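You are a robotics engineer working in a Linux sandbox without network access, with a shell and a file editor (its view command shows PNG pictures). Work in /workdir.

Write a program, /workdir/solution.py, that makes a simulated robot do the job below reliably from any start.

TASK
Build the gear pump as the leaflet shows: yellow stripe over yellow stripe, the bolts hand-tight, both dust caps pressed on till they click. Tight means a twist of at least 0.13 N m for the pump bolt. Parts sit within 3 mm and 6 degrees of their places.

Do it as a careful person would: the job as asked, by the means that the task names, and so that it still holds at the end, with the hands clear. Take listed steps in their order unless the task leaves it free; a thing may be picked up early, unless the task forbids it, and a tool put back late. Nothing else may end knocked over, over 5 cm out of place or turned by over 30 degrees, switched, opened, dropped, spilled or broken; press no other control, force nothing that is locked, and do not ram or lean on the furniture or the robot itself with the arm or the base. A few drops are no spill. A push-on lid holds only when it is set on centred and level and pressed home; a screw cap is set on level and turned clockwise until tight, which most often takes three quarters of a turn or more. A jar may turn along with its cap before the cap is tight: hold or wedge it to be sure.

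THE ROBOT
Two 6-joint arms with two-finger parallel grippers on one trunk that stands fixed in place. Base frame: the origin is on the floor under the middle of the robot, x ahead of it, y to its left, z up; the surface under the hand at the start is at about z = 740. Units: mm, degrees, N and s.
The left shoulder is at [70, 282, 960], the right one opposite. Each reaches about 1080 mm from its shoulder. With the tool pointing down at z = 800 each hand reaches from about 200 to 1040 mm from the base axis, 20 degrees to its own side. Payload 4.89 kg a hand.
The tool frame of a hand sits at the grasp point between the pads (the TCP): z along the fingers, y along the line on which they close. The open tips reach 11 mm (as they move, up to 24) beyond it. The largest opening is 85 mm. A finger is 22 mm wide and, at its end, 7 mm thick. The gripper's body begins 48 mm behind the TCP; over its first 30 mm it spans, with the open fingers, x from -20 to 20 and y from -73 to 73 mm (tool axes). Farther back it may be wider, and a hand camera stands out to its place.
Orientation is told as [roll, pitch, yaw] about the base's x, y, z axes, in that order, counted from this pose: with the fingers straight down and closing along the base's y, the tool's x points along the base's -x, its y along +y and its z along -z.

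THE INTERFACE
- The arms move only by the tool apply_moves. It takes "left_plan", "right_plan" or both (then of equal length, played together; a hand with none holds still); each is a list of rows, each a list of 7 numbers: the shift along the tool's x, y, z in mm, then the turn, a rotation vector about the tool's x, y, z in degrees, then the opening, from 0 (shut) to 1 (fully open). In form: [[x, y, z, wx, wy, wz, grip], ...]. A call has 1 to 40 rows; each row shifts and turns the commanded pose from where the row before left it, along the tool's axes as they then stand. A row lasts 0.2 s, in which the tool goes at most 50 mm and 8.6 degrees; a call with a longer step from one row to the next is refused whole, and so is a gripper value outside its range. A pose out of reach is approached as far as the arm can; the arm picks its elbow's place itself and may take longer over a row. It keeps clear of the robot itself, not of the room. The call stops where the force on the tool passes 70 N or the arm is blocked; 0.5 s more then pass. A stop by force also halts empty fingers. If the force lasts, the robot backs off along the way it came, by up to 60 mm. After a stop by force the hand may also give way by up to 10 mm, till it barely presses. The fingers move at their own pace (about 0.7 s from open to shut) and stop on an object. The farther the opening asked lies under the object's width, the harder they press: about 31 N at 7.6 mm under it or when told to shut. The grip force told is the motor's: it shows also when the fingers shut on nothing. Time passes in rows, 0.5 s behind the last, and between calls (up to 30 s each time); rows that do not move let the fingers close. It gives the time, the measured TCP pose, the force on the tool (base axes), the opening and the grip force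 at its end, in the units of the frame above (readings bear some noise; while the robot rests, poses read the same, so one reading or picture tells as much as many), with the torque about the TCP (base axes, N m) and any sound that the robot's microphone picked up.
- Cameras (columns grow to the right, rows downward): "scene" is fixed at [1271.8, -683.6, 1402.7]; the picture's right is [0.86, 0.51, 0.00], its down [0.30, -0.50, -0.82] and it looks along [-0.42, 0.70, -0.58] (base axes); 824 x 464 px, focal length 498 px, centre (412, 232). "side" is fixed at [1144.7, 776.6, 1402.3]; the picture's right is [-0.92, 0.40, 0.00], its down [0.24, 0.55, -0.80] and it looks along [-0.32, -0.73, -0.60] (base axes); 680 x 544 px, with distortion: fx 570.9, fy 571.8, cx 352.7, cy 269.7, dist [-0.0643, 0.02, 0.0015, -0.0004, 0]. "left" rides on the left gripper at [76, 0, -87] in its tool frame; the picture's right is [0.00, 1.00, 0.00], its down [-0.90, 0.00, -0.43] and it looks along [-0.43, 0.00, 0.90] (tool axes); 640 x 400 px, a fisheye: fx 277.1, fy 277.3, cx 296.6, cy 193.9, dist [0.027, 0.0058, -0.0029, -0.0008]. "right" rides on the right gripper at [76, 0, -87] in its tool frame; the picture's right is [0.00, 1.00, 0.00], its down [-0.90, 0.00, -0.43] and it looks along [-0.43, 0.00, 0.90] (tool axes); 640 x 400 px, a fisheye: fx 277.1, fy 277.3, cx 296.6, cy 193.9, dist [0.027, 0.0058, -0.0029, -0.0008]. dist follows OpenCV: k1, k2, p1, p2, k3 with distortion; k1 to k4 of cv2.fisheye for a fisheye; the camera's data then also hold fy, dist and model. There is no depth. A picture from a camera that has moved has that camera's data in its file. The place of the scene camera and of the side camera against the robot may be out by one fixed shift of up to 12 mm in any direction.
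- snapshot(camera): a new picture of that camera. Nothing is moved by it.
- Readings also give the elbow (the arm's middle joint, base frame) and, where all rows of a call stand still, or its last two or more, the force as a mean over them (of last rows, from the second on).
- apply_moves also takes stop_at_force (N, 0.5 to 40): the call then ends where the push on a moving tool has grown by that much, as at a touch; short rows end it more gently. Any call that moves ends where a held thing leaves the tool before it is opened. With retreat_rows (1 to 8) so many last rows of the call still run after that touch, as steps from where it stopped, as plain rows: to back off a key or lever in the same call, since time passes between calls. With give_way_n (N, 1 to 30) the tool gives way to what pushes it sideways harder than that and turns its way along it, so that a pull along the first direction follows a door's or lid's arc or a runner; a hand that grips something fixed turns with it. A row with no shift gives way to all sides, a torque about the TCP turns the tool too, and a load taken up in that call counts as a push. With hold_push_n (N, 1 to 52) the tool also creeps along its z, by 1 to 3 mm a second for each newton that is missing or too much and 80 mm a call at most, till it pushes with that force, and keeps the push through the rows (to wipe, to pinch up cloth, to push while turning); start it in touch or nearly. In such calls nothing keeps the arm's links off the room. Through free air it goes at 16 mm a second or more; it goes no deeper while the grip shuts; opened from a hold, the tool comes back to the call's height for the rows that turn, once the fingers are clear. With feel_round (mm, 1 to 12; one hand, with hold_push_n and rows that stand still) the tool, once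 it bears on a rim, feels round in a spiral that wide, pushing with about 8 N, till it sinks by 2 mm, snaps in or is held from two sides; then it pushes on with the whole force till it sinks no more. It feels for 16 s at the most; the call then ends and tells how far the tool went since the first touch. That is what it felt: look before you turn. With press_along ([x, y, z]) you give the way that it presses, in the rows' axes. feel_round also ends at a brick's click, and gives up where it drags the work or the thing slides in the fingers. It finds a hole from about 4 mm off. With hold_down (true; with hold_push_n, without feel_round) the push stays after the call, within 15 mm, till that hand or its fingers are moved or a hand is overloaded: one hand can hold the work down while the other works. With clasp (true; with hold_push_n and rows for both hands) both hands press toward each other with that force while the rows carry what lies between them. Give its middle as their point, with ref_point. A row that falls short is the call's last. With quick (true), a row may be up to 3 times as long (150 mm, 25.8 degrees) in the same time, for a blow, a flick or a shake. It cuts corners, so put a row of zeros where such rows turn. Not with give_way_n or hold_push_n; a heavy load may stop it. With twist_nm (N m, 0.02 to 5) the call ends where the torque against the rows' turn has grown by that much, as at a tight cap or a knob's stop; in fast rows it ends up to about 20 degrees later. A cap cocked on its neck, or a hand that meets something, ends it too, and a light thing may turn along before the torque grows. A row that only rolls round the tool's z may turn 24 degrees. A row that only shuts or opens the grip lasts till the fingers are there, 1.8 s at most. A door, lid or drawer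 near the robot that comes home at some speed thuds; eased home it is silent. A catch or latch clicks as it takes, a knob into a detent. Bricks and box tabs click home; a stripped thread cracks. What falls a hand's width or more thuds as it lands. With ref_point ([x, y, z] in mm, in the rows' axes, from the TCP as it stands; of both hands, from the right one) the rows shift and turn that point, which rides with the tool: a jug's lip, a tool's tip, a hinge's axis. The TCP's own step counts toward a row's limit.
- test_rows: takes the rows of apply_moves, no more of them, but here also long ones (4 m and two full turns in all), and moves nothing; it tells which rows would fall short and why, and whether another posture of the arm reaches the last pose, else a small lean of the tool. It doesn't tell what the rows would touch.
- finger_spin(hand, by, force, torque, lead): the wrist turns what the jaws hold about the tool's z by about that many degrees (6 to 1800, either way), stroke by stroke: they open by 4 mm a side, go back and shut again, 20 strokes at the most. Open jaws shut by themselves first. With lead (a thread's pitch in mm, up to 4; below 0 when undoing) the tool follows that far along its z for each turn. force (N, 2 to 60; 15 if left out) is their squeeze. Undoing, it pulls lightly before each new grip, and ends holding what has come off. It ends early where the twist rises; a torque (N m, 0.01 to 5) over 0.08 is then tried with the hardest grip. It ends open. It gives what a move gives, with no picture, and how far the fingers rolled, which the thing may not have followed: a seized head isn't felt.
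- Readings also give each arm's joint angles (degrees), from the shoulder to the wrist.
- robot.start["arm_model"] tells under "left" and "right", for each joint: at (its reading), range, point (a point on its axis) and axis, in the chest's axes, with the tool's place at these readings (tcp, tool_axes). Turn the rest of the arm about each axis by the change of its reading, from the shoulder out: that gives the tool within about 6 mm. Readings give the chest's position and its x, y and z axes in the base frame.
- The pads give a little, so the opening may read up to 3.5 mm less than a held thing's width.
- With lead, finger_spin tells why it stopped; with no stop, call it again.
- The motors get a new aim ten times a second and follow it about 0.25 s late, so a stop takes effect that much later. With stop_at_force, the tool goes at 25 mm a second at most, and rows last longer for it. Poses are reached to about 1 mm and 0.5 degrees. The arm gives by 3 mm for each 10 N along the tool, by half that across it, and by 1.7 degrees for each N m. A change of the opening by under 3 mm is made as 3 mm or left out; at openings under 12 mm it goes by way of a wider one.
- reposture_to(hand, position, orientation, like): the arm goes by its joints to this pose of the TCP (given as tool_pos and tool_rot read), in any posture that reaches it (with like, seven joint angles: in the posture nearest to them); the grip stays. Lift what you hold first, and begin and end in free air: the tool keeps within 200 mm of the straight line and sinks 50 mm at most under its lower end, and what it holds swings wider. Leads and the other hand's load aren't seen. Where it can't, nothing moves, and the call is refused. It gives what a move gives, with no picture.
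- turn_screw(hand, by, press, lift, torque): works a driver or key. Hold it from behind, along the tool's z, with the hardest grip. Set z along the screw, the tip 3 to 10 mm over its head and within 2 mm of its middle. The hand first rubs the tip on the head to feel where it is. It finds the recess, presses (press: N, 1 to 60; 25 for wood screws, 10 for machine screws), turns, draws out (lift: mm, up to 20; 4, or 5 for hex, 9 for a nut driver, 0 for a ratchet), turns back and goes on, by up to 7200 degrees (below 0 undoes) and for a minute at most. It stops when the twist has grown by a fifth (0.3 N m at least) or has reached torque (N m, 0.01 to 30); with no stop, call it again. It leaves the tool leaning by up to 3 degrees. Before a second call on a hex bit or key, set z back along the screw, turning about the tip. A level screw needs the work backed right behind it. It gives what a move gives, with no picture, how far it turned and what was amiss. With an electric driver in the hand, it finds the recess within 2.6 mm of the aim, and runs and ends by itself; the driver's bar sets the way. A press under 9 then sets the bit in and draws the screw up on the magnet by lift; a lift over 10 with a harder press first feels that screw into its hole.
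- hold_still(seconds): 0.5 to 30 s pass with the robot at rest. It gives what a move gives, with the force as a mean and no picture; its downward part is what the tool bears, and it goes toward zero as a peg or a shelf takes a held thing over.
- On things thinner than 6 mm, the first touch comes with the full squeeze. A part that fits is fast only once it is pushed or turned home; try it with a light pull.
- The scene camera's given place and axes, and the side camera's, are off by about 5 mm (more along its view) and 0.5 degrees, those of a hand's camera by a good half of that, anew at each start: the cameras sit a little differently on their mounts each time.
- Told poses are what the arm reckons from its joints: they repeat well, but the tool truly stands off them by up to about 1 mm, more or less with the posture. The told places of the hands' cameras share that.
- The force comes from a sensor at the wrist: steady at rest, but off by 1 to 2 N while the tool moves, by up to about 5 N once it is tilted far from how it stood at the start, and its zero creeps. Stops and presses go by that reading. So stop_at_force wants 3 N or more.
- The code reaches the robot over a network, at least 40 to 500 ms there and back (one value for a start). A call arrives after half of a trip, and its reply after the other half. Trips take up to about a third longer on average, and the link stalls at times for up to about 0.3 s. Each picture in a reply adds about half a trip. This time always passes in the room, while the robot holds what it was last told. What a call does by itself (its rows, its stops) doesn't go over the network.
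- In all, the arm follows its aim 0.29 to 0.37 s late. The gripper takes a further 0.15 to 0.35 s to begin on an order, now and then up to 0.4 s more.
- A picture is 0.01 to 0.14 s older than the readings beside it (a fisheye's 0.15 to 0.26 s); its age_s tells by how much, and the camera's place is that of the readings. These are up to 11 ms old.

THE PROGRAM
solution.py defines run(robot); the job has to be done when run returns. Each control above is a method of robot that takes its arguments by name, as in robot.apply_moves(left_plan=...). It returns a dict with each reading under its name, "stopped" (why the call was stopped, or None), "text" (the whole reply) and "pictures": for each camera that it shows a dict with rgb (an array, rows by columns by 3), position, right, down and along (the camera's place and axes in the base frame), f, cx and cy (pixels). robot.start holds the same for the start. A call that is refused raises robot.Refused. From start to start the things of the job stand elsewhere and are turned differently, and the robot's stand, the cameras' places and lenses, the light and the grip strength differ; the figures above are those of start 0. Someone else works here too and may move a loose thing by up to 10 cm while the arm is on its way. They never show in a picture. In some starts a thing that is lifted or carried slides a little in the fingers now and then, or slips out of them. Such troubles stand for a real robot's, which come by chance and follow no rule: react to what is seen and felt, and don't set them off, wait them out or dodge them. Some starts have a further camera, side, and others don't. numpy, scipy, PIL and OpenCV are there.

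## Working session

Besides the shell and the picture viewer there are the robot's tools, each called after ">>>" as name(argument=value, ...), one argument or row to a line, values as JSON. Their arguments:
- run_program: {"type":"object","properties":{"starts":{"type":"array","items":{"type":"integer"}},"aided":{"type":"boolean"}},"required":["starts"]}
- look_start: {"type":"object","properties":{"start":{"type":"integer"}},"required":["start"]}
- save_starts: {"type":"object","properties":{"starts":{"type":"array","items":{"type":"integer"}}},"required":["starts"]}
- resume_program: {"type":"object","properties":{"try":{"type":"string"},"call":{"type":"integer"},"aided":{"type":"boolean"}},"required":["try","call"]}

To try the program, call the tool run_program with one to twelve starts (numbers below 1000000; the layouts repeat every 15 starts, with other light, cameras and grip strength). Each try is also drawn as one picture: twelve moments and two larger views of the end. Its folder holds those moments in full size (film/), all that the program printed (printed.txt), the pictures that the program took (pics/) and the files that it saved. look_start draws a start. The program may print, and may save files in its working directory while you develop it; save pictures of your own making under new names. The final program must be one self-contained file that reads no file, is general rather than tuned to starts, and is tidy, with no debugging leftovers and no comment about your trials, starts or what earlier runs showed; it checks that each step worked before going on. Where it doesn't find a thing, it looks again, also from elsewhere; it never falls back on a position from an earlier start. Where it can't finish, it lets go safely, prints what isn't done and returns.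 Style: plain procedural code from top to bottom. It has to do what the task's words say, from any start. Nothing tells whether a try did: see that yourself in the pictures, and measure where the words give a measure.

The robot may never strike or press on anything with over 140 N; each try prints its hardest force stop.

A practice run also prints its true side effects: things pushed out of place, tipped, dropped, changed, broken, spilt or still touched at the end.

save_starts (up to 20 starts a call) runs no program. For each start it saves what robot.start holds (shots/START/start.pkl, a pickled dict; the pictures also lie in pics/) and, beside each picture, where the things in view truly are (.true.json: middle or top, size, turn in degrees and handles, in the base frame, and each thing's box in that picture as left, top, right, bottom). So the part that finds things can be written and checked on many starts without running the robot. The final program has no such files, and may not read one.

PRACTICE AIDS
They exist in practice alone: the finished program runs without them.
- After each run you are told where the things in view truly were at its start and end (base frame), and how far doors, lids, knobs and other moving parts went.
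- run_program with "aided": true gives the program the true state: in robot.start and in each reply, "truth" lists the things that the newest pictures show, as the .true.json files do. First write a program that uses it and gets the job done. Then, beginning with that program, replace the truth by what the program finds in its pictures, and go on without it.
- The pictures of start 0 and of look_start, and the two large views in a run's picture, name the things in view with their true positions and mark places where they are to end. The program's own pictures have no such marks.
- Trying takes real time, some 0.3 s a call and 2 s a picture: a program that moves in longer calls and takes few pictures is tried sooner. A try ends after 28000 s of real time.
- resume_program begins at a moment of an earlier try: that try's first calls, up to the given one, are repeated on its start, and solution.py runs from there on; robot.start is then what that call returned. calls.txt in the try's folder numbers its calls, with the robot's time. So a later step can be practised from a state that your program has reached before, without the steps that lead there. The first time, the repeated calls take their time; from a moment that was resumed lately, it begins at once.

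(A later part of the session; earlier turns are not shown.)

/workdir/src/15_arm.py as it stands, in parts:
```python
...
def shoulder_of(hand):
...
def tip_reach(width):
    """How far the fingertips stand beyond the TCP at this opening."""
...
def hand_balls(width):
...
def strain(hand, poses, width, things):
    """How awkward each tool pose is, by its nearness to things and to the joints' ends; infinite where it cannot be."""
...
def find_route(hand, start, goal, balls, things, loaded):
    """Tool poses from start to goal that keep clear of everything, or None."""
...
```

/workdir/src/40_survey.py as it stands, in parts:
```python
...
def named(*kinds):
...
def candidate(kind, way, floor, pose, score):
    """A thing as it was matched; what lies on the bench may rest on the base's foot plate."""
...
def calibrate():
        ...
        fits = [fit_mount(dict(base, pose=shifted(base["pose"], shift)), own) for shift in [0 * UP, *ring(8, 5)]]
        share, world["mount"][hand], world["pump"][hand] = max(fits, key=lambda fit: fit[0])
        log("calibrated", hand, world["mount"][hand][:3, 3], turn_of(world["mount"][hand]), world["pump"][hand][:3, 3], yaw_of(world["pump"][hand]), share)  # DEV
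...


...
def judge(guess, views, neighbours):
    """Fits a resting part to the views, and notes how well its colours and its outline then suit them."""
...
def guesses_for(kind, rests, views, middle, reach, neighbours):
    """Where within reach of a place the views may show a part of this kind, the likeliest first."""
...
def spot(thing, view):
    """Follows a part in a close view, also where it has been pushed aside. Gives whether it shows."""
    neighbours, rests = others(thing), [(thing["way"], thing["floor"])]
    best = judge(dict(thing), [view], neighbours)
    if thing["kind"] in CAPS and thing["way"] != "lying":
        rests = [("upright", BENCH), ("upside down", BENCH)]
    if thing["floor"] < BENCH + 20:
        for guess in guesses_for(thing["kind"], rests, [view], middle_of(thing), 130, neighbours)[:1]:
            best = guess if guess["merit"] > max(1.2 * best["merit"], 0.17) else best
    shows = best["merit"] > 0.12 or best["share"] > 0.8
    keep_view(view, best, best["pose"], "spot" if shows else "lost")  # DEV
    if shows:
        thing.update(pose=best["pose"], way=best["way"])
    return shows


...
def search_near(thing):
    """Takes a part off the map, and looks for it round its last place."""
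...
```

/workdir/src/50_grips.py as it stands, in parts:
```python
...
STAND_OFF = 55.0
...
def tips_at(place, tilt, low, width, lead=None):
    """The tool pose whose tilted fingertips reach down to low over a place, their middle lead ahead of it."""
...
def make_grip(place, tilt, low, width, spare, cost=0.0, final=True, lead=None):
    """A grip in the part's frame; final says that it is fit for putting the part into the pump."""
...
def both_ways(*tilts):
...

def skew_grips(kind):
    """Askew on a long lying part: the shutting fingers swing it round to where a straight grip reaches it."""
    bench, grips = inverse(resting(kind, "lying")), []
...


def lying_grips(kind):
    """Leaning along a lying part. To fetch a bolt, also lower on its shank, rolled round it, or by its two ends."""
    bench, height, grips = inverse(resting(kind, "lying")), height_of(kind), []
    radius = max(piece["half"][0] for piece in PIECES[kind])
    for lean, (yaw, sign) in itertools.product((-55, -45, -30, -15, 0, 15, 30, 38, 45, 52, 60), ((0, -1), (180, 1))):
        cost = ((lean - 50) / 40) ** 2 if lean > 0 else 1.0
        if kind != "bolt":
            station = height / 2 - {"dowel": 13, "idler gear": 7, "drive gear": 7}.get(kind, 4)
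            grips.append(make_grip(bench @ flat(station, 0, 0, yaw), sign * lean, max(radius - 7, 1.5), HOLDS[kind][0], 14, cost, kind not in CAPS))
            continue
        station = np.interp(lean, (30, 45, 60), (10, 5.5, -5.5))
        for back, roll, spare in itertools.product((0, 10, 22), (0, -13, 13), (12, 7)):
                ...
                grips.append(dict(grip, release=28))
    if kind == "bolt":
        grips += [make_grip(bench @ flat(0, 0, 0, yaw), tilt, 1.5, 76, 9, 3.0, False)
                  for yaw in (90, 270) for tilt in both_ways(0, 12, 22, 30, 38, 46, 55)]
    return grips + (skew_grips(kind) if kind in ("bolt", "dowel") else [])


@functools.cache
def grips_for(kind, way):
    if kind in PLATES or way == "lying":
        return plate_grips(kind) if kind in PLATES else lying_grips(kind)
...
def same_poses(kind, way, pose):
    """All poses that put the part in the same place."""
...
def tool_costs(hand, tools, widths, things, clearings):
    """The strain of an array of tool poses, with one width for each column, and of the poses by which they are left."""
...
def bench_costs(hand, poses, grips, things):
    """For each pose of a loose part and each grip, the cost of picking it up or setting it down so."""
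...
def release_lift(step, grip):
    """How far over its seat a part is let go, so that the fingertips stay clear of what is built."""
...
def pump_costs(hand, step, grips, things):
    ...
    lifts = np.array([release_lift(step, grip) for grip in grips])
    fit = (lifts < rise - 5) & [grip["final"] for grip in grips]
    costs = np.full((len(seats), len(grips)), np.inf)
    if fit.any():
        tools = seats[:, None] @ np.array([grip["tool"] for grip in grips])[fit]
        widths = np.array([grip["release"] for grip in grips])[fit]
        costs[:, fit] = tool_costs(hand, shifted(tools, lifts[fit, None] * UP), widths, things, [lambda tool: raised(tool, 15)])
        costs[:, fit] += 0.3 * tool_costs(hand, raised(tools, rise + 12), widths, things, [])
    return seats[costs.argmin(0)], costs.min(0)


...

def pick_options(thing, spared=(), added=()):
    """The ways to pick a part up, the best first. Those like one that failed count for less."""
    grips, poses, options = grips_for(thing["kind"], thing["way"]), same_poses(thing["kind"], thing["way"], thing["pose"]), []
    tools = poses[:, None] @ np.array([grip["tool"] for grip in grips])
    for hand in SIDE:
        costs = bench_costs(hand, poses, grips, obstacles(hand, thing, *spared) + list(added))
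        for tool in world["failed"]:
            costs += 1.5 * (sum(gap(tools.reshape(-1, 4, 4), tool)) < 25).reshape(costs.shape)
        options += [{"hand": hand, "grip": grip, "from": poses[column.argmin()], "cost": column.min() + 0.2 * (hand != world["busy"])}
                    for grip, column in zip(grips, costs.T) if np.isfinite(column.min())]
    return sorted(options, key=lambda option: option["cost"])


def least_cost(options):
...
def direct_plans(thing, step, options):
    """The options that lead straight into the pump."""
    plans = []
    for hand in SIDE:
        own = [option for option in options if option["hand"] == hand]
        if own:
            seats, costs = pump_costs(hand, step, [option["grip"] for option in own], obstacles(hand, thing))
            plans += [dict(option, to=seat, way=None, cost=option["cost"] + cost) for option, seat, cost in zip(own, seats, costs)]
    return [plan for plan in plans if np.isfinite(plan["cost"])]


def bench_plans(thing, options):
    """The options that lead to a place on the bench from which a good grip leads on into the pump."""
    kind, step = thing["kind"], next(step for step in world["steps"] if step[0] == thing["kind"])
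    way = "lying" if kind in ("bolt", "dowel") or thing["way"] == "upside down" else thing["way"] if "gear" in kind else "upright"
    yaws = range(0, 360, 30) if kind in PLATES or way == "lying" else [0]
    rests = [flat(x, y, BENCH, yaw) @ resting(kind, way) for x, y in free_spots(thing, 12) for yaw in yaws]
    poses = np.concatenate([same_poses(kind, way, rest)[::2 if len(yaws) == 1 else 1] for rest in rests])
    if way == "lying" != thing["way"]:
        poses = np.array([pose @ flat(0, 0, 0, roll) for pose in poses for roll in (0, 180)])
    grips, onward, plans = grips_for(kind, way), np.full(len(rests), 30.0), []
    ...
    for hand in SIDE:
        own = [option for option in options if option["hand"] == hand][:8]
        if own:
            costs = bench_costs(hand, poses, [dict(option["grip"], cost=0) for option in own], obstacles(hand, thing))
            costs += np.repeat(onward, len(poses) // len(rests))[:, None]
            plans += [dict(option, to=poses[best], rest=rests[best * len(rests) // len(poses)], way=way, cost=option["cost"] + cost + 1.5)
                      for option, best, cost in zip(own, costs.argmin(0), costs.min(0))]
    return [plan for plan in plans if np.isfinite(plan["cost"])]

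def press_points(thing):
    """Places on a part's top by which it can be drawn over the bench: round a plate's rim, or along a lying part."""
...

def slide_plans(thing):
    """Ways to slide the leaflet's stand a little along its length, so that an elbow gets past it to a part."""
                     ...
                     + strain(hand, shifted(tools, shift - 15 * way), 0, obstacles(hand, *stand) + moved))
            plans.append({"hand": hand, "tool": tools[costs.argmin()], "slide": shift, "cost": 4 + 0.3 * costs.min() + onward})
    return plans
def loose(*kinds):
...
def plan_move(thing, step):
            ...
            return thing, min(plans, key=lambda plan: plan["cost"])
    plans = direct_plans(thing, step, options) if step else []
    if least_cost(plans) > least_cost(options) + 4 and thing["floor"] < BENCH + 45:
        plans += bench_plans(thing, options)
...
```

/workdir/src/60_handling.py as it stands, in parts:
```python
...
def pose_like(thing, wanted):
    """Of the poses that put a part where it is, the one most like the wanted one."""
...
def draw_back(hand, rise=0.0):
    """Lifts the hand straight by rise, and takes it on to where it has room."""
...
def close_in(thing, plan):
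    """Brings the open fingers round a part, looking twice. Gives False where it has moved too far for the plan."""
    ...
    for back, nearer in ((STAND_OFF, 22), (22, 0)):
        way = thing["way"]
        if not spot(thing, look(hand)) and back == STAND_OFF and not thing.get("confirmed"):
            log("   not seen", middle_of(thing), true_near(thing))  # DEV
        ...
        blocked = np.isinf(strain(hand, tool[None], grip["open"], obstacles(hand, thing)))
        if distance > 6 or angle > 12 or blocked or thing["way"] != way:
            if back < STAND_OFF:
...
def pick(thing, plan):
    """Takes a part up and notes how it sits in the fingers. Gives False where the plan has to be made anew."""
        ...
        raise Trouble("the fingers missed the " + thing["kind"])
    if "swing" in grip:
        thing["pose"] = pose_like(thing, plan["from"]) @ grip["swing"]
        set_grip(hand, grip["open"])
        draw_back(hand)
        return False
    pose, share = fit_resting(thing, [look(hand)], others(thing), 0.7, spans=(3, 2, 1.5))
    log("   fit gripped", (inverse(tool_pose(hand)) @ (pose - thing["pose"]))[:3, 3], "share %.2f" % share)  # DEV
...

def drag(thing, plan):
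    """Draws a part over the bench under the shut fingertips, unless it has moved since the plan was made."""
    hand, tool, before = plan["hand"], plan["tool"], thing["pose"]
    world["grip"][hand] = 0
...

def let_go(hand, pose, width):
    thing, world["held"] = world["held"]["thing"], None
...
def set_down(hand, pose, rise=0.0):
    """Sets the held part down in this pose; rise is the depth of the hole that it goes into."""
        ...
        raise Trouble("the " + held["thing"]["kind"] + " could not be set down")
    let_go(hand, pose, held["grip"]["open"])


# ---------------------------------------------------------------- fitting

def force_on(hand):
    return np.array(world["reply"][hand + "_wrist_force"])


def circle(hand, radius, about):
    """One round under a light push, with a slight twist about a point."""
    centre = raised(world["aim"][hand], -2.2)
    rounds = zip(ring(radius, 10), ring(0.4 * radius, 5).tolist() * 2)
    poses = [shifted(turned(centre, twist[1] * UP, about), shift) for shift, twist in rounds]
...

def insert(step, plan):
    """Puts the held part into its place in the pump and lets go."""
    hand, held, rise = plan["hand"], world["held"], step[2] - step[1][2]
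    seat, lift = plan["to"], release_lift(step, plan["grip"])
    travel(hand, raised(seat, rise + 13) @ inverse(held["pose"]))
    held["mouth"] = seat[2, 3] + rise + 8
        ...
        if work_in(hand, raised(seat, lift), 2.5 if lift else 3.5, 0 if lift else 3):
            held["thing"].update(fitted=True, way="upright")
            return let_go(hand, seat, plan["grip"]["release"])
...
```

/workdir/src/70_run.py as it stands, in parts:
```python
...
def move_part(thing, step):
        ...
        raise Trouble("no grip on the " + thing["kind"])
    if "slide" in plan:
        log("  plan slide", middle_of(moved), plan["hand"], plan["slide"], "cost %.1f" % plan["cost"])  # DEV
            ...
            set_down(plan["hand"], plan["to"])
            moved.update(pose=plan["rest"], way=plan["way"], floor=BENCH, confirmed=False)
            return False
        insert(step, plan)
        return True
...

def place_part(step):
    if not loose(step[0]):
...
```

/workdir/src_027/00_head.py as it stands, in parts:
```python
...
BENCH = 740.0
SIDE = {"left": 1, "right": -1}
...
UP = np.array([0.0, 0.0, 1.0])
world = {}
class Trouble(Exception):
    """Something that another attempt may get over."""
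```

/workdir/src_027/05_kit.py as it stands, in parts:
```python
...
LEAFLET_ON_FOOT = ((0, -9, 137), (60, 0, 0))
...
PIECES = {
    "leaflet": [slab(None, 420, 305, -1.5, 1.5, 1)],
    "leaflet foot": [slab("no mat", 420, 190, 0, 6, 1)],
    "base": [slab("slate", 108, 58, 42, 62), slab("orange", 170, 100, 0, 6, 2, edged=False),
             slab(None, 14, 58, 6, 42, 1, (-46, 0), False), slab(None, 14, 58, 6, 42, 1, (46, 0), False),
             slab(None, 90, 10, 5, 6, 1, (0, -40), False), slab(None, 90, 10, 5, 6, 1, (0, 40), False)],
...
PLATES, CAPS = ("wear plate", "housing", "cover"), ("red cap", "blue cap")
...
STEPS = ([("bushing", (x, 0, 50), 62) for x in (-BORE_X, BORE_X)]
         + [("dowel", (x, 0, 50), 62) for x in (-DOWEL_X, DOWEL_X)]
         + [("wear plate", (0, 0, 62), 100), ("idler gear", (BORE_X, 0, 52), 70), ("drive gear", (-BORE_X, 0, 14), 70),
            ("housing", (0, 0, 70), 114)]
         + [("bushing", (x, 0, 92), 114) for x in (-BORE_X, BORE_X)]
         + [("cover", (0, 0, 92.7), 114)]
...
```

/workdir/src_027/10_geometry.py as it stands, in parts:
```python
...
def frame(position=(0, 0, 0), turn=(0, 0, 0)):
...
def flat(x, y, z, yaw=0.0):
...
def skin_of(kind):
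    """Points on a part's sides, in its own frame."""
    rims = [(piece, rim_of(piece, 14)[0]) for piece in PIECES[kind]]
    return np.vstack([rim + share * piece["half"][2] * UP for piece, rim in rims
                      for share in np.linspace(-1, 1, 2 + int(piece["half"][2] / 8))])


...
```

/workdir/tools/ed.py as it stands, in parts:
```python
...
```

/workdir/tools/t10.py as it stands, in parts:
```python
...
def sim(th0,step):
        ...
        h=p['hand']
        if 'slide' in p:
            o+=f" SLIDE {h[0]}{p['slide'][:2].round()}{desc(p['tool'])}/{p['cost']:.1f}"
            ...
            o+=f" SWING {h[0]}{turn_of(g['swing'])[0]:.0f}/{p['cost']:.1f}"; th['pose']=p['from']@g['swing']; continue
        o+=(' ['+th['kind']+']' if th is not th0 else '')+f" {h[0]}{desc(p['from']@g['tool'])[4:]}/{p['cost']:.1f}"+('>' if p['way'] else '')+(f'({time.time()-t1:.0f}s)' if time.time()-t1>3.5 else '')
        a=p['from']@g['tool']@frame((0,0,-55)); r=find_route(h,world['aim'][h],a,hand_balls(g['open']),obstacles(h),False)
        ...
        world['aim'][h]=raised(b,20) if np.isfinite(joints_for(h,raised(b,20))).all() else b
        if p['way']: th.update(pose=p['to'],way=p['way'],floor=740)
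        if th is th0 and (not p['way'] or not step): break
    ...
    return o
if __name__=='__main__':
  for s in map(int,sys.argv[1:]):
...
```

```bash
cd /workdir; cp -r src src_030; python - <<'EOF'
import sys; sys.path.insert(0,'tools')
from ed import sub
sub('10_geometry.py', '''    """Points on a part's sides, in its own frame."""
    rims = [(piece, rim_of(piece, 14)[0]) for piece in PIECES[kind]]
    return np.vstack([rim + share * piece["half"][2] * UP for piece, rim in rims
                      for share in np.linspace(-1, 1, 2 + int(piece["half"][2] / 8))])
''', '''    """Points on a part's sides and underside, in its own frame."""
    points = []
    for piece in PIECES[kind]:
        rim, half = rim_of(piece, 14)[0], piece["half"][2] * UP
        points += [rim + share * half for share in np.linspace(-1, 1, 2 + int(half[2] / 8))]
        points += [piece["middle"] + share * (rim - piece["middle"]) - half for share in (0.2, 0.6) if piece["half"][0] > 12]
    return np.vstack(points)
''')
sub('50_grips.py', '''def lying_grips(kind):
    """Leaning along a lying part. To fetch a bolt, also lower on its shank, rolled round it, or by its two ends."""
    bench, height, grips = inverse(resting(kind, "lying")), height_of(kind), []
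    radius = max(piece["half"][0] for piece in PIECES[kind])
    for lean, (yaw, sign) in itertools.product((-55, -45, -30, -15, 0, 15, 30, 38, 45, 52, 60), ((0, -1), (180, 1))):
        cost = ((lean - 50) / 40) ** 2 if lean > 0 else 1.0
        if kind != "bolt":
            station = height / 2 - {"dowel": 13, "idler gear": 7, "drive gear": 7}.get(kind, 4)
            grips.append(make_grip(bench @ flat(station, 0, 0, yaw), sign * lean, max(radius - 7, 1.5), HOLDS[kind][0], 14, cost, kind not in CAPS))
            continue
''', '''def fetching_grips(kind):
    """Only to fetch a lying part from an awkward place: by its two ends or, high or low and rolled round it, by its thickest piece."""
    bench, height = inverse(resting(kind, "lying")), height_of(kind)
    thick = max(PIECES[kind], key=lambda piece: piece["half"][0])
    radius, tilts, grips = thick["half"][0], both_ways(0, 12, 22, 30, 38, 46, 55), []
    lows = sorted({max(radius - 7, 1.5), min(radius - 2, 7.5)})
    for tilt, low, spare, yaw in itertools.product(tilts, lows, (9, 6), (0, 180)):
        if height < 78:
            grips.append(make_grip(bench @ flat(0, 0, 0, yaw + 90), tilt, low, height, spare, 3.0, False))
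        if kind not in ("bolt", "dowel"):
            place = bench @ flat(thick["middle"][2] - height / 2, 0, 0, yaw)
            grips += [make_grip(frame(turn=(0, 0, roll)) @ place, tilt, low, 2 * radius, spare, 2.0 + abs(roll) / 10, False) for roll in (0, -15, 15)]
    return grips + (skew_grips(kind) if kind in ("bolt", "dowel") else [])


def lying_grips(kind):
    """Leaning along a lying part, near its top. A bolt may also be taken lower on its shank, or rolled round it."""
    bench, height, grips = inverse(resting(kind, "lying")), height_of(kind), []
    radius = max(piece["half"][0] for piece in PIECES[kind])
    for lean, (yaw, sign) in itertools.product((-55, -45, -30, -15, 0, 15, 30, 38, 45, 52, 60), ((0, -1), (180, 1))):
        cost = ((lean - 50) / 40) ** 2 if lean > 0 else 1.0
        if kind != "bolt":
            station = height / 2 - {"dowel": 13, "idler gear": 7, "drive gear": 7}.get(kind, 4)
            grips.append(make_grip(bench @ flat(station, 0, 0, yaw), sign * lean, max(radius - 7, 1.5), HOLDS[kind][0], 14, cost))
            continue
''')
sub('50_grips.py', '''    if kind == "bolt":
        grips += [make_grip(bench @ flat(0, 0, 0, yaw), tilt, 1.5, 76, 9, 3.0, False)
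                  for yaw in (90, 270) for tilt in both_ways(0, 12, 22, 30, 38, 46, 55)]
    return grips + (skew_grips(kind) if kind in ("bolt", "dowel") else [])
''', '''    return grips + fetching_grips(kind)
''')
sub('50_grips.py', '''def bench_plans(thing, options):
    """The options that lead to a place on the bench from which a good grip leads on into the pump."""
    kind, step = thing["kind"], next(step for step in world["steps"] if step[0] == thing["kind"])
    way = "lying" if kind in ("bolt", "dowel") or thing["way"] == "upside down" else thing["way"] if "gear" in kind else "upright"
    yaws''', '''def resting_plans(thing, options, way):
    """The options that lead to a rest of this way on the bench, from which a good grip leads on into the pump."""
    kind, step = thing["kind"], next(step for step in world["steps"] if step[0] == thing["kind"])
    yaws''')
sub('50_grips.py', '''        own = [option for option in options if option["hand"] == hand][:8]
        if own:
            costs = bench_costs(hand, poses, [dict(option["grip"], cost=0) for option in own], obstacles(hand, thing))
            costs += np.repeat(onward, len(poses) // len(rests))[:, None]
''', '''        own = [option for option in options if option["hand"] == hand and (poses[:2] @ option["grip"]["tool"])[:, 2, 2].min() < -0.5][:8]
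        if own:
            costs = bench_costs(hand, poses, [dict(option["grip"], cost=0) for option in own], obstacles(hand, thing))
            costs += np.repeat(onward, len(poses) // len(rests))[:, None] + 5 * (kind in CAPS and way == "lying")
''')
sub('50_grips.py', '''def press_points(thing):''', '''def bench_plans(thing, options):
    """Ways to set a part down in a handier place, resting as it does or turned a quarter toward upright."""
    ways = {thing["way"], "lying" if thing["kind"] in ("bolt", "dowel") or thing["way"] == "upside down" else "upright"}
    if thing["kind"] in ("bolt", "dowel") or "gear" in thing["kind"]:
        ways = {thing["way"] if "gear" in thing["kind"] else "lying"}
    return [plan for way in sorted(ways) for plan in resting_plans(thing, options, way)]


def press_points(thing):''')
sub('50_grips.py', '''    plans = direct_plans(thing, step, options) if step else []
''', '''    plans = direct_plans(thing, step, options) if step and (thing["kind"] not in CAPS or thing["way"] == "upright") else []
''')
sub('40_survey.py', '''    neighbours, rests = others(thing), [(thing["way"], thing["floor"])]
    best = judge(dict(thing), [view], neighbours)
    if thing["kind"] in CAPS and thing["way"] != "lying":
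        rests = [("upright", BENCH), ("upside down", BENCH)]
    if thing["floor"] < BENCH + 20:
        for guess in guesses_for(thing["kind"], rests, [view], middle_of(thing), 130, neighbours)[:1]:
            best = guess if guess["merit"] > max(1.2 * best["merit"], 0.17) else best
''', '''    neighbours, middle = others(thing), middle_of(thing)
    best = judge(dict(thing), [view], neighbours)
    if thing["floor"] < BENCH + 20:
        for guess in guesses_for(thing["kind"], [(thing["way"], thing["floor"])], [view], middle, 130, neighbours)[:1]:
            rival = guess["share"] > best["share"] or length(middle_of(guess) - middle) > 25
            best = guess if rival and guess["merit"] > max(1.2 * best["merit"], 0.17) else best
''')
sub('40_survey.py', '''        thing.update(pose=best["pose"], way=best["way"])
''', '''        thing["pose"] = best["pose"]
''')
sub('60_handling.py', '''        way = thing["way"]
        if not spot''', '''        if not spot''')
sub('60_handling.py', '''or blocked or thing["way"] != way:''', '''or blocked:''')
sub('70_run.py', '''            moved.update(pose=plan["rest"], way=plan["way"], floor=BENCH, confirmed=False)
            return False
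''', '''            turned_over = plan["way"] != moved["way"]
            moved.update(pose=plan["rest"], way=plan["way"], floor=BENCH, confirmed=False)
            if turned_over:
                search_near(moved)
            return False
''')
EOF
cat > tools/t30.py <<'EOF'
"""monte carlo of dropped parts: t30.py seed count [kinds]"""
from t10 import *
from why import why
seed,count=int(sys.argv[1]),int(sys.argv[2]); kinds=[k.replace('_',' ') for k in sys.argv[3:]]
runs=[31,33,39,44,36,38,32,40,43,35,30]
def sample(i):
    R=np.random.default_rng(i)
    while True:
        n=R.integers(17); step=STEPS[n]; k=step[0]
        if kinds and k not in kinds: continue
        run=R.choice(runs); world.update(pickle.load(open(f'runs/030_start{run}/w{n:02d}.pkl','rb'))[0]); world['failed']=[]
        th=loose(k)[R.integers(len(loose(k)))]; a,b=middle_of(th),world['pump']['left'][:3,3]
        way='upright' if k in PLATES else 'lying' if k=='bolt' or R.uniform()<0.8 else R.choice(['upright','upside down']) if k in CAPS else 'upright'
        for _ in range(50):
            p=a+R.uniform(0,1.1)*(b-a)+R.normal(0,45,3)
            c=candidate(k,way,BENCH,flat(p[0],p[1],BENCH,R.uniform(0,360))@resting(k,way),1)
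            if distance_to(others(th),carry(c['pose'],skin_of(k))).min()>-0.5:
                th.update(c); return run,n,th,step
if __name__=='__main__':
  bad=0
  for i in range(seed,seed+count):
    run,n,th,step=sample(i); m=middle_of(th); d=carry(inverse(world['pump']['left']),m); ax=th['pose'][:3,2]@world['pump']['left'][:3,:3]; way=th['way']; t0=time.time()
    o=sim(th,step); fail='TROU' in o or 'NOROUTE' in o or o.rstrip(')s0123456789(').endswith('>') or o.count('/')>=5
    bad+=fail
    if fail or o.count('/')>3: print('FAIL' if fail else 'long',i,run,step[0],way,m.round(),'pump',d[:2].round(),ax[:2].round(1),o[:110],flush=True)
  print('failed',bad,'of',count)
EOF
sed -i "s/if p\['way'\]: th.update(pose=p\['to'\]/if p['way']: th.update(pose=p['rest']/" tools/t10.py
(timeout 570 python tools/t30.py 0 70 > /tmp/a1.txt 2>&1 &) ; timeout 570 python tools/t30.py 1000 70 > /tmp/a2.txt 2>&1; sleep 5; cat /tmp/a1.txt /tmp/a2.txt
```

```text
FAIL 1 38 bushing lying [894. -77. 756.] pump [ 23. -34.] [0.5 0.8]  TROUBLE no grip
FAIL 4 30 bolt lying [942. -38. 750.] pump [-39. -81.] [-0.2 -1. ]  TROUBLE no grip
FAIL 10 30 bolt lying [882.   3. 754.] pump [  3. -21.] [0.8 0.5]  TROUBLE no grip
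FAIL 13 35 red cap upright [866. 120. 755.] pump [-20.  26.] [0. 0.]  TROUBLE no grip
FAIL 16 32 bushing lying [987.  19. 750.] pump [-120.  147.] [0.7 0.7]  TROUBLE no grip
FAIL 17 35 bolt lying [783.  52. 750.] pump [ 48. -57.] [ 0.6 -0.8]  r -36/3.4 NOROUTE2
FAIL 20 44 red cap lying [735. 131. 749.] pump [131. 125.] [ 0.6 -0.8]  TROUBLE no grip
FAIL 32 33 bolt lying [824. 169. 751.] pump [70. 36.] [-0.2 -1. ]  SWING l56/9.1 SWING l-38/10.0 SWING l56/9.7 SWING l-38/10.0 SWING l38/10.6
FAIL 33 36 bolt lying [917.  39. 751.] pump [ 38. -57.] [0.8 0.6]  TROUBLE no grip
FAIL 35 44 bushing upright [918.  10. 750.] pump [ 10. -57.] [0. 0.]  TROUBLE no grip
Traceback (most recent call last):
  File "/workdir/tools/t30.py", line 23, in <module>
    o=sim(th,step); fail='TROU' in o or 'NOROUTE' in o or o.rstrip(')s0123456789(').endswith('>') or o.count('/')>=5
  File "/workdir/tools/t10.py", line 33, in sim
    t1=time.time(); th,p=plan_move(th0,step)
                         ~~~~~~~~~^^^^^^^^^^
  File "/workdir/src/50_grips.py", line 301, in plan_move
    plans = drag_plans(thing) + slide_plans(thing)
            ~~~~~~~~~~^^^^^^^
  File "/workdir/src/50_grips.py", line 255, in drag_plans
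    costs = bench_costs(hand, tools, [{"tool": np.eye(4), "open": 0, "cost": 0}], things)[:, 0]
            ~~~~~~~~~~~^^^^^^^^^^^^^^^^^^^^^^^^^^^^^^^^^^^^^^^^^^^^^^^^^^^^^^^^^^^^^^^^^^
  File "/workdir/src/50_grips.py", line 126, in bench_costs
    return (tool_costs(hand, tools, [grip["open"] for grip in grips], things, clearings)
            ~~~~~~~~~~^^^^^^^^^^^^^^^^^^^^^^^^^^^^^^^^^^^^^^^^^^^^^^^^^^^^^^^^^^^^^^^^^^
  File "/workdir/src/50_grips.py", line 118, in tool_costs
    costs[:, which] = cost.reshape(len(tools), -1)
                      ~~~~~~~~~~~~^^^^^^^^^^^^^^^^
ValueError: cannot reshape array of size 0 into shape (0,newaxis)
FAIL 1010 33 bolt lying [812. 124. 750.] pump [25. 48.] [0.5 0.8]  l 24/8.4> NOROUTE2 l -30/2.5
FAIL 1013 43 dowel lying [817.  92. 750.] pump [  9. -23.] [ 0.6 -0.8]  TROUBLE no grip
long 1017 30 blue cap upside down [813. 142. 749.] pump [141.  48.] [ 0. -0.]  l -10/32.9> l -60/13.2> l -60/7.0> r 10/3.0
FAIL 1022 31 bolt lying [926. -10. 748.] pump [-10. -66.] [-1.  0.]  TROUBLE no grip
FAIL 1028 43 bushing lying [881.  67. 756.] pump [34. 41.] [0.1 1. ]  TROUBLE no grip
FAIL 1035 44 dowel lying [896.  -3. 750.] pump [ -3. -36.] [-0.7 -0.7]  TROUBLE no grip
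FAIL 1040 35 idler gear lying [830.  97. 764.] pump [  2. -11.] [0.9 0.5]  TROUBLE no grip
FAIL 1041 35 bolt lying [883. 101. 751.] pump [-1. 43.] [ 0. -1.]  TROUBLE no grip
FAIL 1048 43 bolt lying [891.  85. 750.] pump [16. 51.] [-0.2  1. ]  TROUBLE no grip
FAIL 1051 43 bushing lying [869. 106. 756.] pump [-5. 29.] [ 0.7 -0.7]  TROUBLE no grip
FAIL 1057 36 bolt lying [888.   9. 754.] pump [  8. -27.] [-0.5 -0.8]  TROUBLE no grip
Traceback (most recent call last):
  File "/workdir/tools/t30.py", line 23, in <module>
    o=sim(th,step); fail='TROU' in o or 'NOROUTE' in o or o.rstrip(')s0123456789(').endswith('>') or o.count('/')>=5
  File "/workdir/tools/t10.py", line 33, in sim
    t1=time.time(); th,p=plan_move(th0,step)
                         ~~~~~~~~~^^^^^^^^^^
  File "/workdir/src/50_grips.py", line 301, in plan_move
    plans = drag_plans(thing) + slide_plans(thing)
            ~~~~~~~~~~^^^^^^^
  File "/workdir/src/50_grips.py", line 255, in drag_plans
    costs = bench_costs(hand, tools, [{"tool": np.eye(4), "open": 0, "cost": 0}], things)[:, 0]
            ~~~~~~~~~~~^^^^^^^^^^^^^^^^^^^^^^^^^^^^^^^^^^^^^^^^^^^^^^^^^^^^^^^^^^^^^^^^^^
  File "/workdir/src/50_grips.py", line 126, in bench_costs
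    return (tool_costs(hand, tools, [grip["open"] for grip in grips], things, clearings)
            ~~~~~~~~~~^^^^^^^^^^^^^^^^^^^^^^^^^^^^^^^^^^^^^^^^^^^^^^^^^^^^^^^^^^^^^^^^^^
  File "/workdir/src/50_grips.py", line 118, in tool_costs
    costs[:, which] = cost.reshape(len(tools), -1)
                      ~~~~~~~~~~~~^^^^^^^^^^^^^^^^
ValueError: cannot reshape array of size 0 into shape (0,newaxis)
```

```bash
cd /workdir; python - <<'EOF'
import sys,re; sys.path.insert(0,'tools')
from ed import sub
f='src/50_grips.py'; s=open(f).read()
a=s.index('def press_points(thing):'); b=s.index('def slide_plans(thing):')
s=s[:a]+'''def swing_plans(thing):
    """Ways to swing a long lying part round by a pinch askew."""
    if thing["way"] != "lying" or thing["kind"] not in ("bolt", "dowel"):
        return []
    plans = {}
    for option in pick_options(thing, grips=skew_grips(thing["kind"])):
        pose = option["from"] @ option["grip"]["swing"]
        if pose.round().tobytes() not in plans:
            onward = least_cost(pick_options(dict(thing, pose=pose), [thing]))
            plans[pose.round().tobytes()] = dict(option, move=swing, to=pose, cost=option["cost"] + onward)
    return list(plans.values())


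def handy_starts(tools, spared):
    """For each hand the handiest of these poses of its shut fingers, with their costs."""
    starts = []
    for hand in SIDE if len(tools) else []:
        costs = bench_costs(hand, tools, [{"tool": np.eye(4), "open": 0, "cost": 0}], obstacles(hand, *spared))[:, 0]
        best = np.argsort(costs)[:min(60, np.isfinite(costs).sum())]
        starts += [(hand, tools[best], costs[best])] if len(best) else []
    return starts


def shove_plans(thing, move, starts, way, run_up, extra):
    """Ways to shove a part over the bench in one direction, from these starts, to where a grip comes easier."""
    skin, shares, plans = carry(thing["pose"], skin_of(thing["kind"])) + 3 * UP, np.linspace(0.1, 1, 8)[:, None], []
    for reach in (30, 60, 110) if starts else []:
        room = distance_to(others(thing), skin + shares[:, None] * reach * way).min(1)
        choices = []
        for hand, tools, costs in starts:
            along = [strain(hand, shifted(tools, shift), 0, obstacles(hand, thing)) for shift in shares * (run_up + reach) * way]
            costs = costs + np.max(along, 0)
            choices.append({"move": move, "hand": hand, "tool": tools[costs.argmin()], "shift": (run_up + reach) * way,
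                            "to": shifted(thing["pose"], reach * way), "cost": extra + 0.3 * costs.min()})
        plan = min(choices, key=lambda choice: choice["cost"])
        if np.isinf(plan["cost"]) or room.min() < min(8, distance_to(others(thing), skin).min() - 1):
            break
        moved = dict(thing, pose=plan["to"])
        onward = min(least_cost(pick_options(moved, [thing])), length(middle_of(moved) - shoulder_of(plan["hand"])) / 20 + 200 / (room[-1] + 10))
        plans.append(dict(plan, cost=plan["cost"] + onward))
    return plans


def drag_plans(thing):
    """Ways to draw a plate by its rim, or a lying part lengthwise, under the shut fingertips."""
    if thing["kind"] in PLATES:
        rim, outward = rim_of(thing["pieces"][0], 20)
        points, ways, extra = carry(thing["pose"], rim - 10 * outward + thing["pieces"][0]["half"][2] * UP), ring(1, 12), 3
    elif thing["way"] == "lying":
        axis = carry(thing["pose"], np.linspace(6, height_of(thing["kind"]) - 5, 6)[:, None] * UP)
        points, ways, extra = axis - distance_to([thing], axis)[:, None] * UP, unit(thing["pose"][:3, 2] * [[1, 1, 0], [-1, -1, 0]]), 10
    else:
        return []
    tools = np.array([tips_at(flat(x, y, 0, yaw), tilt, z, 0, 11) for x, y, z in points
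                      for yaw in range(-180, 180, 10) for tilt in (15, 25, 33, 39, 44, 49, 54)])
    balls = hand_balls(0)[:, :3] @ tools[:, :3, :3].swapaxes(1, 2) + tools[:, None, :3, 3]
    starts = handy_starts(tools[distance_to([thing], balls).min(1) > -1.5], [thing])
    return [plan for way in ways for plan in shove_plans(thing, drag, starts, way, 0, extra)]


def sweep_plans(thing):
    """Ways to push a part ahead of the shut fingertips, which start behind it and keep low."""
    skin, plans = carry(thing["pose"], skin_of(thing["kind"])), []
    tips = np.array([tips_at(flat(0, 0, 0, yaw), tilt, BENCH + low, 0, 11) for yaw in range(0, 360, 20)
                     for tilt in (0, 20, 35, 45, 55, 65) for low in (2, 7.5) if BENCH + low < skin[:, 2].max() - 4])
    for way in carry(world["pump"]["left"], ring(1, 12)) - world["pump"]["left"][:3, 3]:
        across, middle = np.cross(UP, way), skin.mean(0) * (1, 1, 0)
        run_up = 17 - ((skin - middle) @ way).min()
        tools = np.concatenate([shifted(tips, middle - run_up * way + share * np.ptp(skin @ across) * across) for share in (-0.25, 0, 0.25)])
        plans += shove_plans(thing, sweep, handy_starts(tools, []), way, 10, 8)
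    return plans


'''+s[b:]
open(f,'w').write(s)
sub(f,'''    return grips + (skew_grips(kind) if kind in ("bolt", "dowel") else [])
''','''    return grips
''')
sub(f,'''def skew_grips(kind):
    """Askew on a long lying part: the shutting fingers swing it round to where a straight grip reaches it."""''','''@functools.cache
def skew_grips(kind):
    """Askew on a long lying part, which the shutting fingers swing round."""''')
sub(f,'''def pick_options(thing, spared=(), added=()):''','''def pick_options(thing, spared=(), added=(), grips=None):''')
sub(f,'''    grips, poses, options = grips_for(thing["kind"], thing["way"]), same_poses(thing["kind"], thing["way"], thing["pose"]), []
''','''    grips = grips or grips_for(thing["kind"], thing["way"])
    poses, options = same_poses(thing["kind"], thing["way"], thing["pose"]), []
''')
sub(f,'''plans.append({"hand": hand, "tool": tools[costs.argmin()], "slide": shift, "cost": 4 + 0.3 * costs.min() + onward})''',
'''plans.append({"move": slide_leaflet, "hand": hand, "tool": tools[costs.argmin()], "shift": shift, "cost": 4 + 0.3 * costs.min() + onward})''')
sub(f,'''plans += [dict(option, to=seat, way=None, cost=option["cost"] + cost) for option, seat, cost in zip(own, seats, costs)]''',
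'''plans += [dict(option, move=fit, step=step, to=seat, cost=option["cost"] + cost) for option, seat, cost in zip(own, seats, costs)]''')
sub(f,'''plans += [dict(option, to=poses[best], rest=rests[best * len(rests) // len(poses)], way=way, cost=option["cost"] + cost + 1.5)
                      for''','''plans += [dict(option, move=fetch, to=poses[best], rest=rests[best * len(rests) // len(poses)], way=way, cost=option["cost"] + cost + 1.5)
                      for''')
sub(f,'''    fit = (lifts < rise - 5) & [grip["final"] for grip in grips]
    costs = np.full((len(seats), len(grips)), np.inf)
    if fit.any():
        tools = seats[:, None] @ np.array([grip["tool"] for grip in grips])[fit]
        widths = np.array([grip["release"] for grip in grips])[fit]
        costs[:, fit] = tool_costs(hand, shifted(tools, lifts[fit, None] * UP), widths, things, [lambda tool: raised(tool, 15)])
        costs[:, fit] += 0.3 *''','''    apt = (lifts < rise - 5) & [grip["final"] for grip in grips]
    costs = np.full((len(seats), len(grips)), np.inf)
    if apt.any():
        tools = seats[:, None] @ np.array([grip["tool"] for grip in grips])[apt]
        widths = np.array([grip["release"] for grip in grips])[apt]
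        costs[:, apt] = tool_costs(hand, shifted(tools, lifts[apt, None] * UP), widths, things, [lambda tool: raised(tool, 15)])
        costs[:, apt] += 0.3 *''')
sub(f,'''        plans = drag_plans(thing) + slide_plans(thing)
        if least_cost(plans) < least_cost(options):
            return thing, min(plans, key=lambda plan: plan["cost"])
''','''        plans = []
        for more_plans in (swing_plans, drag_plans, slide_plans, sweep_plans) if thing["floor"] == BENCH else []:
            plans += more_plans(thing) if least_cost(plans + options) > 11 or more_plans != sweep_plans else []
        if least_cost(plans) < least_cost(options):
            return thing, min(plans, key=lambda plan: plan["cost"])
''')
f='src/60_handling.py'
sub(f,'''    if "swing" in grip:
        thing["pose"] = pose_like(thing, plan["from"]) @ grip["swing"]
        set_grip(hand, grip["open"])
        draw_back(hand)
        return False
''','')
s=open(f).read()
a=s.index('def drag(thing, plan):'); b=s.index('def let_go(')
s=s[:a]+'''def swing(thing, plan):
    """Pinches a lying part askew, so that it swings round, and lets go of it again."""
    if close_in(thing, plan):
        set_grip(plan["hand"], 0)
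        thing["pose"] = pose_like(thing, plan["from"]) @ plan["grip"]["swing"]
        set_grip(plan["hand"], plan["grip"]["open"])
        draw_back(plan["hand"])
        search_near(thing)


def shove_from(thing, plan):
    """Takes the shut fingers near their start. Gives that pose, or None where the part has moved since the plan was made."""
    hand, before = plan["hand"], thing["pose"]
    world["grip"][hand] = 0
    travel(hand, plan["tool"] @ frame((0, 0, -STAND_OFF)))
    if not spot(thing, look(hand)) and not thing.get("confirmed"):
        return search_near(thing)
    distance, angle = gap(pose_like(thing, before), before)
    log("   shove: moved %.1f %.1f" % (distance, angle), true_near(thing))  # DEV
    return plan["tool"] if distance < 3.5 and angle < 10 else None


def drag(thing, plan):
    """Draws a part over the bench under the shut fingertips."""
    hand, tool = plan["hand"], shove_from(thing, plan)
    if tool is not None:
        feel(hand, raised(tool, 6) @ frame((0, 0, -4)), 6)
        if abs(feel(hand, raised(world["aim"][hand], -16), 4, 1.5) - 7) > 5:
            raise Trouble("the fingertips missed the " + thing["kind"])
        start = world["aim"][hand]
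        press(hand, [start] * 8 + between(start, shifted(start, plan["shift"]), 4), 9)
        thing["pose"] = shifted(thing["pose"], (tool_pose(hand) - start)[:3, 3] * (1, 1, 0))
        draw_back(hand, 10)
        search_near(thing)


def sweep(thing, plan):
    """Pushes a part over the bench ahead of the shut fingertips."""
    hand, tool = plan["hand"], shove_from(thing, plan)
    if tool is not None:
        if feel(hand, tool, 5) > 3:
            raise Trouble("something is in the fingers' way")
        start = raised(world["aim"][hand], 0.5)
        left = feel(hand, shifted(start, plan["shift"]), 9)
        thing["pose"] = shifted(plan["to"], -left * unit(plan["shift"]))
        feel(hand, shifted(world["aim"][hand], -6 * unit(plan["shift"])), 9)
        draw_back(hand)
        search_near(thing)


def slide_leaflet(_, plan):
    """Pushes the leaflet's stand along with the shut fingertips, and looks where it has come to."""
    hand, back, (foot, leaflet) = plan["hand"], -15 * unit(plan["shift"]), named("leaflet", "leaflet foot")
    world["grip"][hand] = 0
    travel(hand, shifted(plan["tool"], back))
    feel(hand, shifted(plan["tool"], plan["shift"]), 20)
    glide(hand, shifted(plan["tool"], back), 6)
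    views = looks_at(carry(plan["tool"], (0, 0, tip_reach(0))), 170, 2)
    fits = [fit_resting(dict(leaflet, pose=shifted(leaflet["pose"], share * plan["shift"])), views, others(leaflet), 4, spans=(8, 6, 4, 3, 2))
            for share in (1, 0.5, 0)]
    log("   slid", [((one[0] - leaflet["pose"])[:3, 3], "%.2f" % one[1]) for one in fits])  # DEV
    leaflet["pose"] = max(fits, key=lambda one: one[1])[0]
    foot["pose"] = leaflet["pose"] @ inverse(frame(*LEAFLET_ON_FOOT))


'''+s[b:]
s=s.replace('''    let_go(hand, pose, held["grip"]["open"])

''','''    let_go(hand, pose, held["grip"]["open"])


def fetch(thing, plan):
    """Takes a part to another rest on the bench. One that is turned over on the way is looked at anew."""
    if pick(thing, plan):
        set_down(plan["hand"], plan["to"])
        turned_over = plan["way"] != thing["way"]
        thing.update(pose=plan["rest"], way=plan["way"], floor=BENCH, confirmed=False)
        if turned_over:
            search_near(thing)

''')
s=s.replace('''def insert(step, plan):
    """Puts the held part into its place in the pump and lets go."""
    hand, held, rise = plan["hand"], world["held"], step[2] - step[1][2]
    seat, lift = plan["to"], release_lift(step, plan["grip"])
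''','''def fit(thing, plan):
    """Takes a part to its place in the pump, works it in and lets go."""
    if not pick(thing, plan):
        return
    hand, held, step, seat = plan["hand"], world["held"], plan["step"], plan["to"]
    rise, lift = step[2] - step[1][2], release_lift(step, plan["grip"])
''').replace('''held["thing"].update(fitted=True, way="upright")''','''thing.update(fitted=True, way="upright")''')
open(f,'w').write(s)
f='src/70_run.py'; s=open(f).read()
a=s.index('    if "slide" in plan:'); b=s.index('def place_part(')
s=s[:a]+'''    log("  plan", moved["kind"], middle_of(moved), moved["way"], plan["move"].__name__, plan["hand"], "tilt %.0f" % np.degrees(np.arccos(-(plan["tool"] if "tool" in plan else plan["from"] @ plan["grip"]["tool"])[2, 2])), "cost %.1f" % plan["cost"], plan.get("way", ""), plan["shift"] if "shift" in plan else plan["to"][:3, 3])  # DEV
    try:
        plan["move"](moved, plan)
    except Trouble:
        world["failed"].append(plan["tool"])
        raise
    return thing["fitted"]


'''+s[b:]
s=s.replace('(plan["tool"] if "tool" in plan else plan["from"] @ plan["grip"]["tool"])','plan["tool"]')
open(f,'w').write(s)
f='src/50_grips.py'
sub(f,'''        for tool in world["failed"]:
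            costs += 1.5 * (sum(gap(tools.reshape(-1, 4, 4), tool)) < 25).reshape(costs.shape)
        options += [{"hand": hand, "grip": grip, "from": poses[column.argmin()], "cost": column.min() + 0.2 * (hand != world["busy"])}
                    for grip, column in zip(grips, costs.T) if np.isfinite(column.min())]
''','''        costs += failures_like(tools) + 0.2 * (hand != world["busy"])
        options += [{"hand": hand, "grip": grip, "from": poses[best], "tool": poses[best] @ grip["tool"], "cost": cost}
                    for grip, best, cost in zip(grips, costs.argmin(0), costs.min(0)) if np.isfinite(cost)]
''')
sub(f,'''def pick_options(thing, spared=(), added=(), grips=None):
    """The ways to pick a part up, the best first. Those like one that failed count for less."""''','''def failures_like(tools):
    """A cost for each tool pose that is like one which has failed."""
    return sum(1.5 * (sum(gap(tools.reshape(-1, 4, 4), tool)) < 25).reshape(tools.shape[:-2]) for tool in world["failed"])


def pick_options(thing, spared=(), added=(), grips=None):
    """The ways to pick a part up, the best first."""''')
sub(f,'''obstacles(hand, *spared))[:, 0]
''','''obstacles(hand, *spared))[:, 0] + 3 * failures_like(tools)
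''')
sub('src/40_survey.py','key=lambda fit: fit[0])','key=lambda one: one[0])')
f='tools/t10.py'; s=open(f).read()
a=s.index("        if 'slide' in p:"); b=s.index("        o+=(' ['+th['kind']")
s=s[:a]+'''        m=p['move'].__name__
        if m not in('fit','fetch'):
            o+=f" {m.upper()} {h[0]}{p['shift'][:2].round() if 'shift' in p else ''}{desc(p['tool'])[4:]}/{p['cost']:.1f}({time.time()-t1:.0f}s)"
            if m=='slide_leaflet':
                for t in named('leaflet','leaflet foot'): t['pose']=shifted(t['pose'],p['shift'])
            else:
                if find_route(h,world['aim'][h],p['tool']@frame((0,0,-55)),hand_balls(0),obstacles(h),False) is None: o+=' NOROUTE0'
                th['pose']=p['to']
                if m=='sweep': th['pose']=candidate(th['kind'],th['way'],740,flat(*middle_of(th)[:2],740,yaw_of(th['pose']@inverse(resting(th['kind'],th['way']))))@resting(th['kind'],th['way']),1)['pose']
            if not step: break
            continue
        g=p['grip']; p.setdefault('way',None)
'''+s[b:]
open(f,'w').write(s)
sub('tools/t30.py',"for i in range(seed,seed+count):","for i in (range(seed,seed+count) if count else map(int,os.environ['I'].split())):")
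sub('tools/t30.py',"if fail or o.count('/')>3:","if fail or o.count('/')>3 or not count:")
sub('tools/t30.py',"o[:110]","o[:150]")
EOF
(I="1 4 10 13 16 20 32 33 35" timeout 570 python tools/t30.py 0 0 > /tmp/a1.txt 2>&1 &) ; I="1013 1017 1022 1028 1035 1040 1041 1048 1051 1057" timeout 570 python tools/t30.py 0 0 > /tmp/a2.txt 2>&1; sleep 30; cat /tmp/a1.txt /tmp/a2.txt
```

```text
FAIL 1 38 bushing lying [894. -77. 756.] pump [ 23. -34.] [0.5 0.8]  TROUBLE no grip
FAIL 4 30 bolt lying [942. -38. 750.] pump [-39. -81.] [-0.2 -1. ]  SWEEP r[61. 35.] 45/65.6(3s) TROUBLE no grip
FAIL 10 30 bolt lying [882.   3. 754.] pump [  3. -21.] [0.8 0.5]  TROUBLE no grip
FAIL 13 35 red cap upright [866. 120. 755.] pump [-20.  26.] [0. 0.]  TROUBLE no grip
FAIL 16 32 bushing lying [987.  19. 750.] pump [-120.  147.] [0.7 0.7]  TROUBLE no grip
long 20 44 red cap lying [735. 131. 749.] pump [131. 125.] [ 0.6 -0.8]  SWEEP r[  -0. -120.] 0/9.8(12s) l 0/11.9>(4s) l -60/6.1>(4s) r -28/2.4
long 32 33 bolt lying [824. 169. 751.] pump [70. 36.] [-0.2 -1. ]  DRAG l[-108.   19.] 25/12.1(9s) l -9/5.0
FAIL 33 36 bolt lying [917.  39. 751.] pump [ 38. -57.] [0.8 0.6]  SWEEP l[ 20. -35.] 45/73.1(4s) TROUBLE no grip
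long 35 44 bushing upright [918.  10. 750.] pump [ 10. -57.] [0. 0.]  SWEEP r[  -0. -120.] 20/10.2(7s) r -28/2.2
failed 6 of 0
FAIL 1013 43 dowel lying [817.  92. 750.] pump [  9. -23.] [ 0.6 -0.8]  TROUBLE no grip
long 1017 30 blue cap upside down [813. 142. 749.] pump [141.  48.] [ 0. -0.]  l -10/32.9>(4s) l -60/13.2>(4s) l -60/7.0>(4s) r 10/3.0
FAIL 1022 31 bolt lying [926. -10. 748.] pump [-10. -66.] [-1.  0.]  TROUBLE no grip
FAIL 1028 43 bushing lying [881.  67. 756.] pump [34. 41.] [0.1 1. ]  TROUBLE no grip
FAIL 1035 44 dowel lying [896.  -3. 750.] pump [ -3. -36.] [-0.7 -0.7]  TROUBLE no grip
FAIL 1040 35 idler gear lying [830.  97. 764.] pump [  2. -11.] [0.9 0.5]  TROUBLE no grip
FAIL 1041 35 bolt lying [883. 101. 751.] pump [-1. 43.] [ 0. -1.]  TROUBLE no grip
FAIL 1048 43 bolt lying [891.  85. 750.] pump [16. 51.] [-0.2  1. ]  TROUBLE no grip
FAIL 1051 43 bushing lying [869. 106. 756.] pump [-5. 29.] [ 0.7 -0.7]  TROUBLE no grip
FAIL 1057 36 bolt lying [888.   9. 754.] pump [  8. -27.] [-0.5 -0.8]  TROUBLE no grip
failed 9 of 0
```

```bash
cd /workdir; python - <<'EOF'
import sys,re; sys.path.insert(0,'tools')
from ed import sub
f='src/50_grips.py'
sub(f,'''    skin, plans = carry(thing["pose"], skin_of(thing["kind"])), []
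    tips = np.array([tips_at(flat(0, 0, 0, yaw), tilt, BENCH + low, 0, 11) for yaw in range(0, 360, 20)
                     for tilt in (0, 20, 35, 45, 55, 65) for low in (2, 7.5) if BENCH + low < skin[:, 2].max() - 4])
''','''    skin, tips, plans = carry(thing["pose"], skin_of(thing["kind"])), [], []
    for yaw, tilt, spin in itertools.product(range(0, 360, 15), (8, 25, 40, 52, 64), range(0, 360, 45)):
        tool = pointing(yaw, tilt) @ flat(0, 0, 0, spin)
        points = carry(tool, hand_balls(0)[:, :3])
        lowest = np.r_[points[points[:, 2] < points[:, 2].min() + 3, :2].mean(0), points[:, 2].min()]
        tips += [shifted(tool, low * UP - lowest) for low in (BENCH + 2, BENCH + 7.5) if low < skin[:, 2].max() - 4]
''')
sub(f,'''shifted(tips, middle''','''shifted(np.array(tips), middle''')
EOF
(I="1 4 10 13 16 33 1057" timeout 570 python tools/t30.py 0 0 > /tmp/a1.txt 2>&1 &) ; I="1013 1022 1028 1035 1041 1048 1051" timeout 570 python tools/t30.py 0 0 > /tmp/a2.txt 2>&1; sleep 30; cat /tmp/a1.txt /tmp/a2.txt
```

```text
FAIL 1 38 bushing lying [894. -77. 756.] pump [ 23. -34.] [0.5 0.8]  TROUBLE no grip
FAIL 4 30 bolt lying [942. -38. 750.] pump [-39. -81.] [-0.2 -1. ]  SWEEP r[61. 35.] 40/65.5(24s) TROUBLE no grip
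FAIL 10 30 bolt lying [882.   3. 754.] pump [  3. -21.] [0.8 0.5]  TROUBLE no grip
FAIL 13 35 red cap upright [866. 120. 755.] pump [-20.  26.] [0. 0.]  TROUBLE no grip
FAIL 16 32 bushing lying [987.  19. 750.] pump [-120.  147.] [0.7 0.7]  TROUBLE no grip
FAIL 33 36 bolt lying [917.  39. 751.] pump [ 38. -57.] [0.8 0.6]  SWEEP l[ 61. -35.] -52/65.7(32s) SWEEP l[ -0. -40.] 40/66.5(15s) SWEEP r[ 0. 40.] -52/65.2(17s) SWEEP l[ -0. -40.] 40/66.5(17s) SWEEP r[ 0. 40.] -52/
FAIL 1057 36 bolt lying [888.   9. 754.] pump [  8. -27.] [-0.5 -0.8]  TROUBLE no grip
failed 7 of 0
FAIL 1013 43 dowel lying [817.  92. 750.] pump [  9. -23.] [ 0.6 -0.8]  SWEEP r[40.  0.] -52/70.8(48s) TROUBLE no grip
long 1022 31 bolt lying [926. -10. 748.] pump [-10. -66.] [-1.  0.]  SWEEP r[20. 35.] -40/67.1(33s) SLIDE_LEAFLET l[ -0. -32.] -35/12.1(28s) l -55/11.4> l -45/1.4
FAIL 1028 43 bushing lying [881.  67. 756.] pump [34. 41.] [0.1 1. ]  TROUBLE no grip
FAIL 1035 44 dowel lying [896.  -3. 750.] pump [ -3. -36.] [-0.7 -0.7]  TROUBLE no grip
FAIL 1041 35 bolt lying [883. 101. 751.] pump [-1. 43.] [ 0. -1.]  TROUBLE no grip
FAIL 1048 43 bolt lying [891.  85. 750.] pump [16. 51.] [-0.2  1. ]  SWEEP l[-0. 40.] -25/69.5(35s) SWEEP l[  0. -40.] 25/69.5(28s) SWEEP l[-0. 40.] -25/69.5(21s) SWEEP l[  0. -40.] 25/69.5(20s) SWEEP l[-0. 40.] -25/69
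FAIL 1051 43 bushing lying [869. 106. 756.] pump [-5. 29.] [ 0.7 -0.7]  TROUBLE no grip
failed 6 of 0
```

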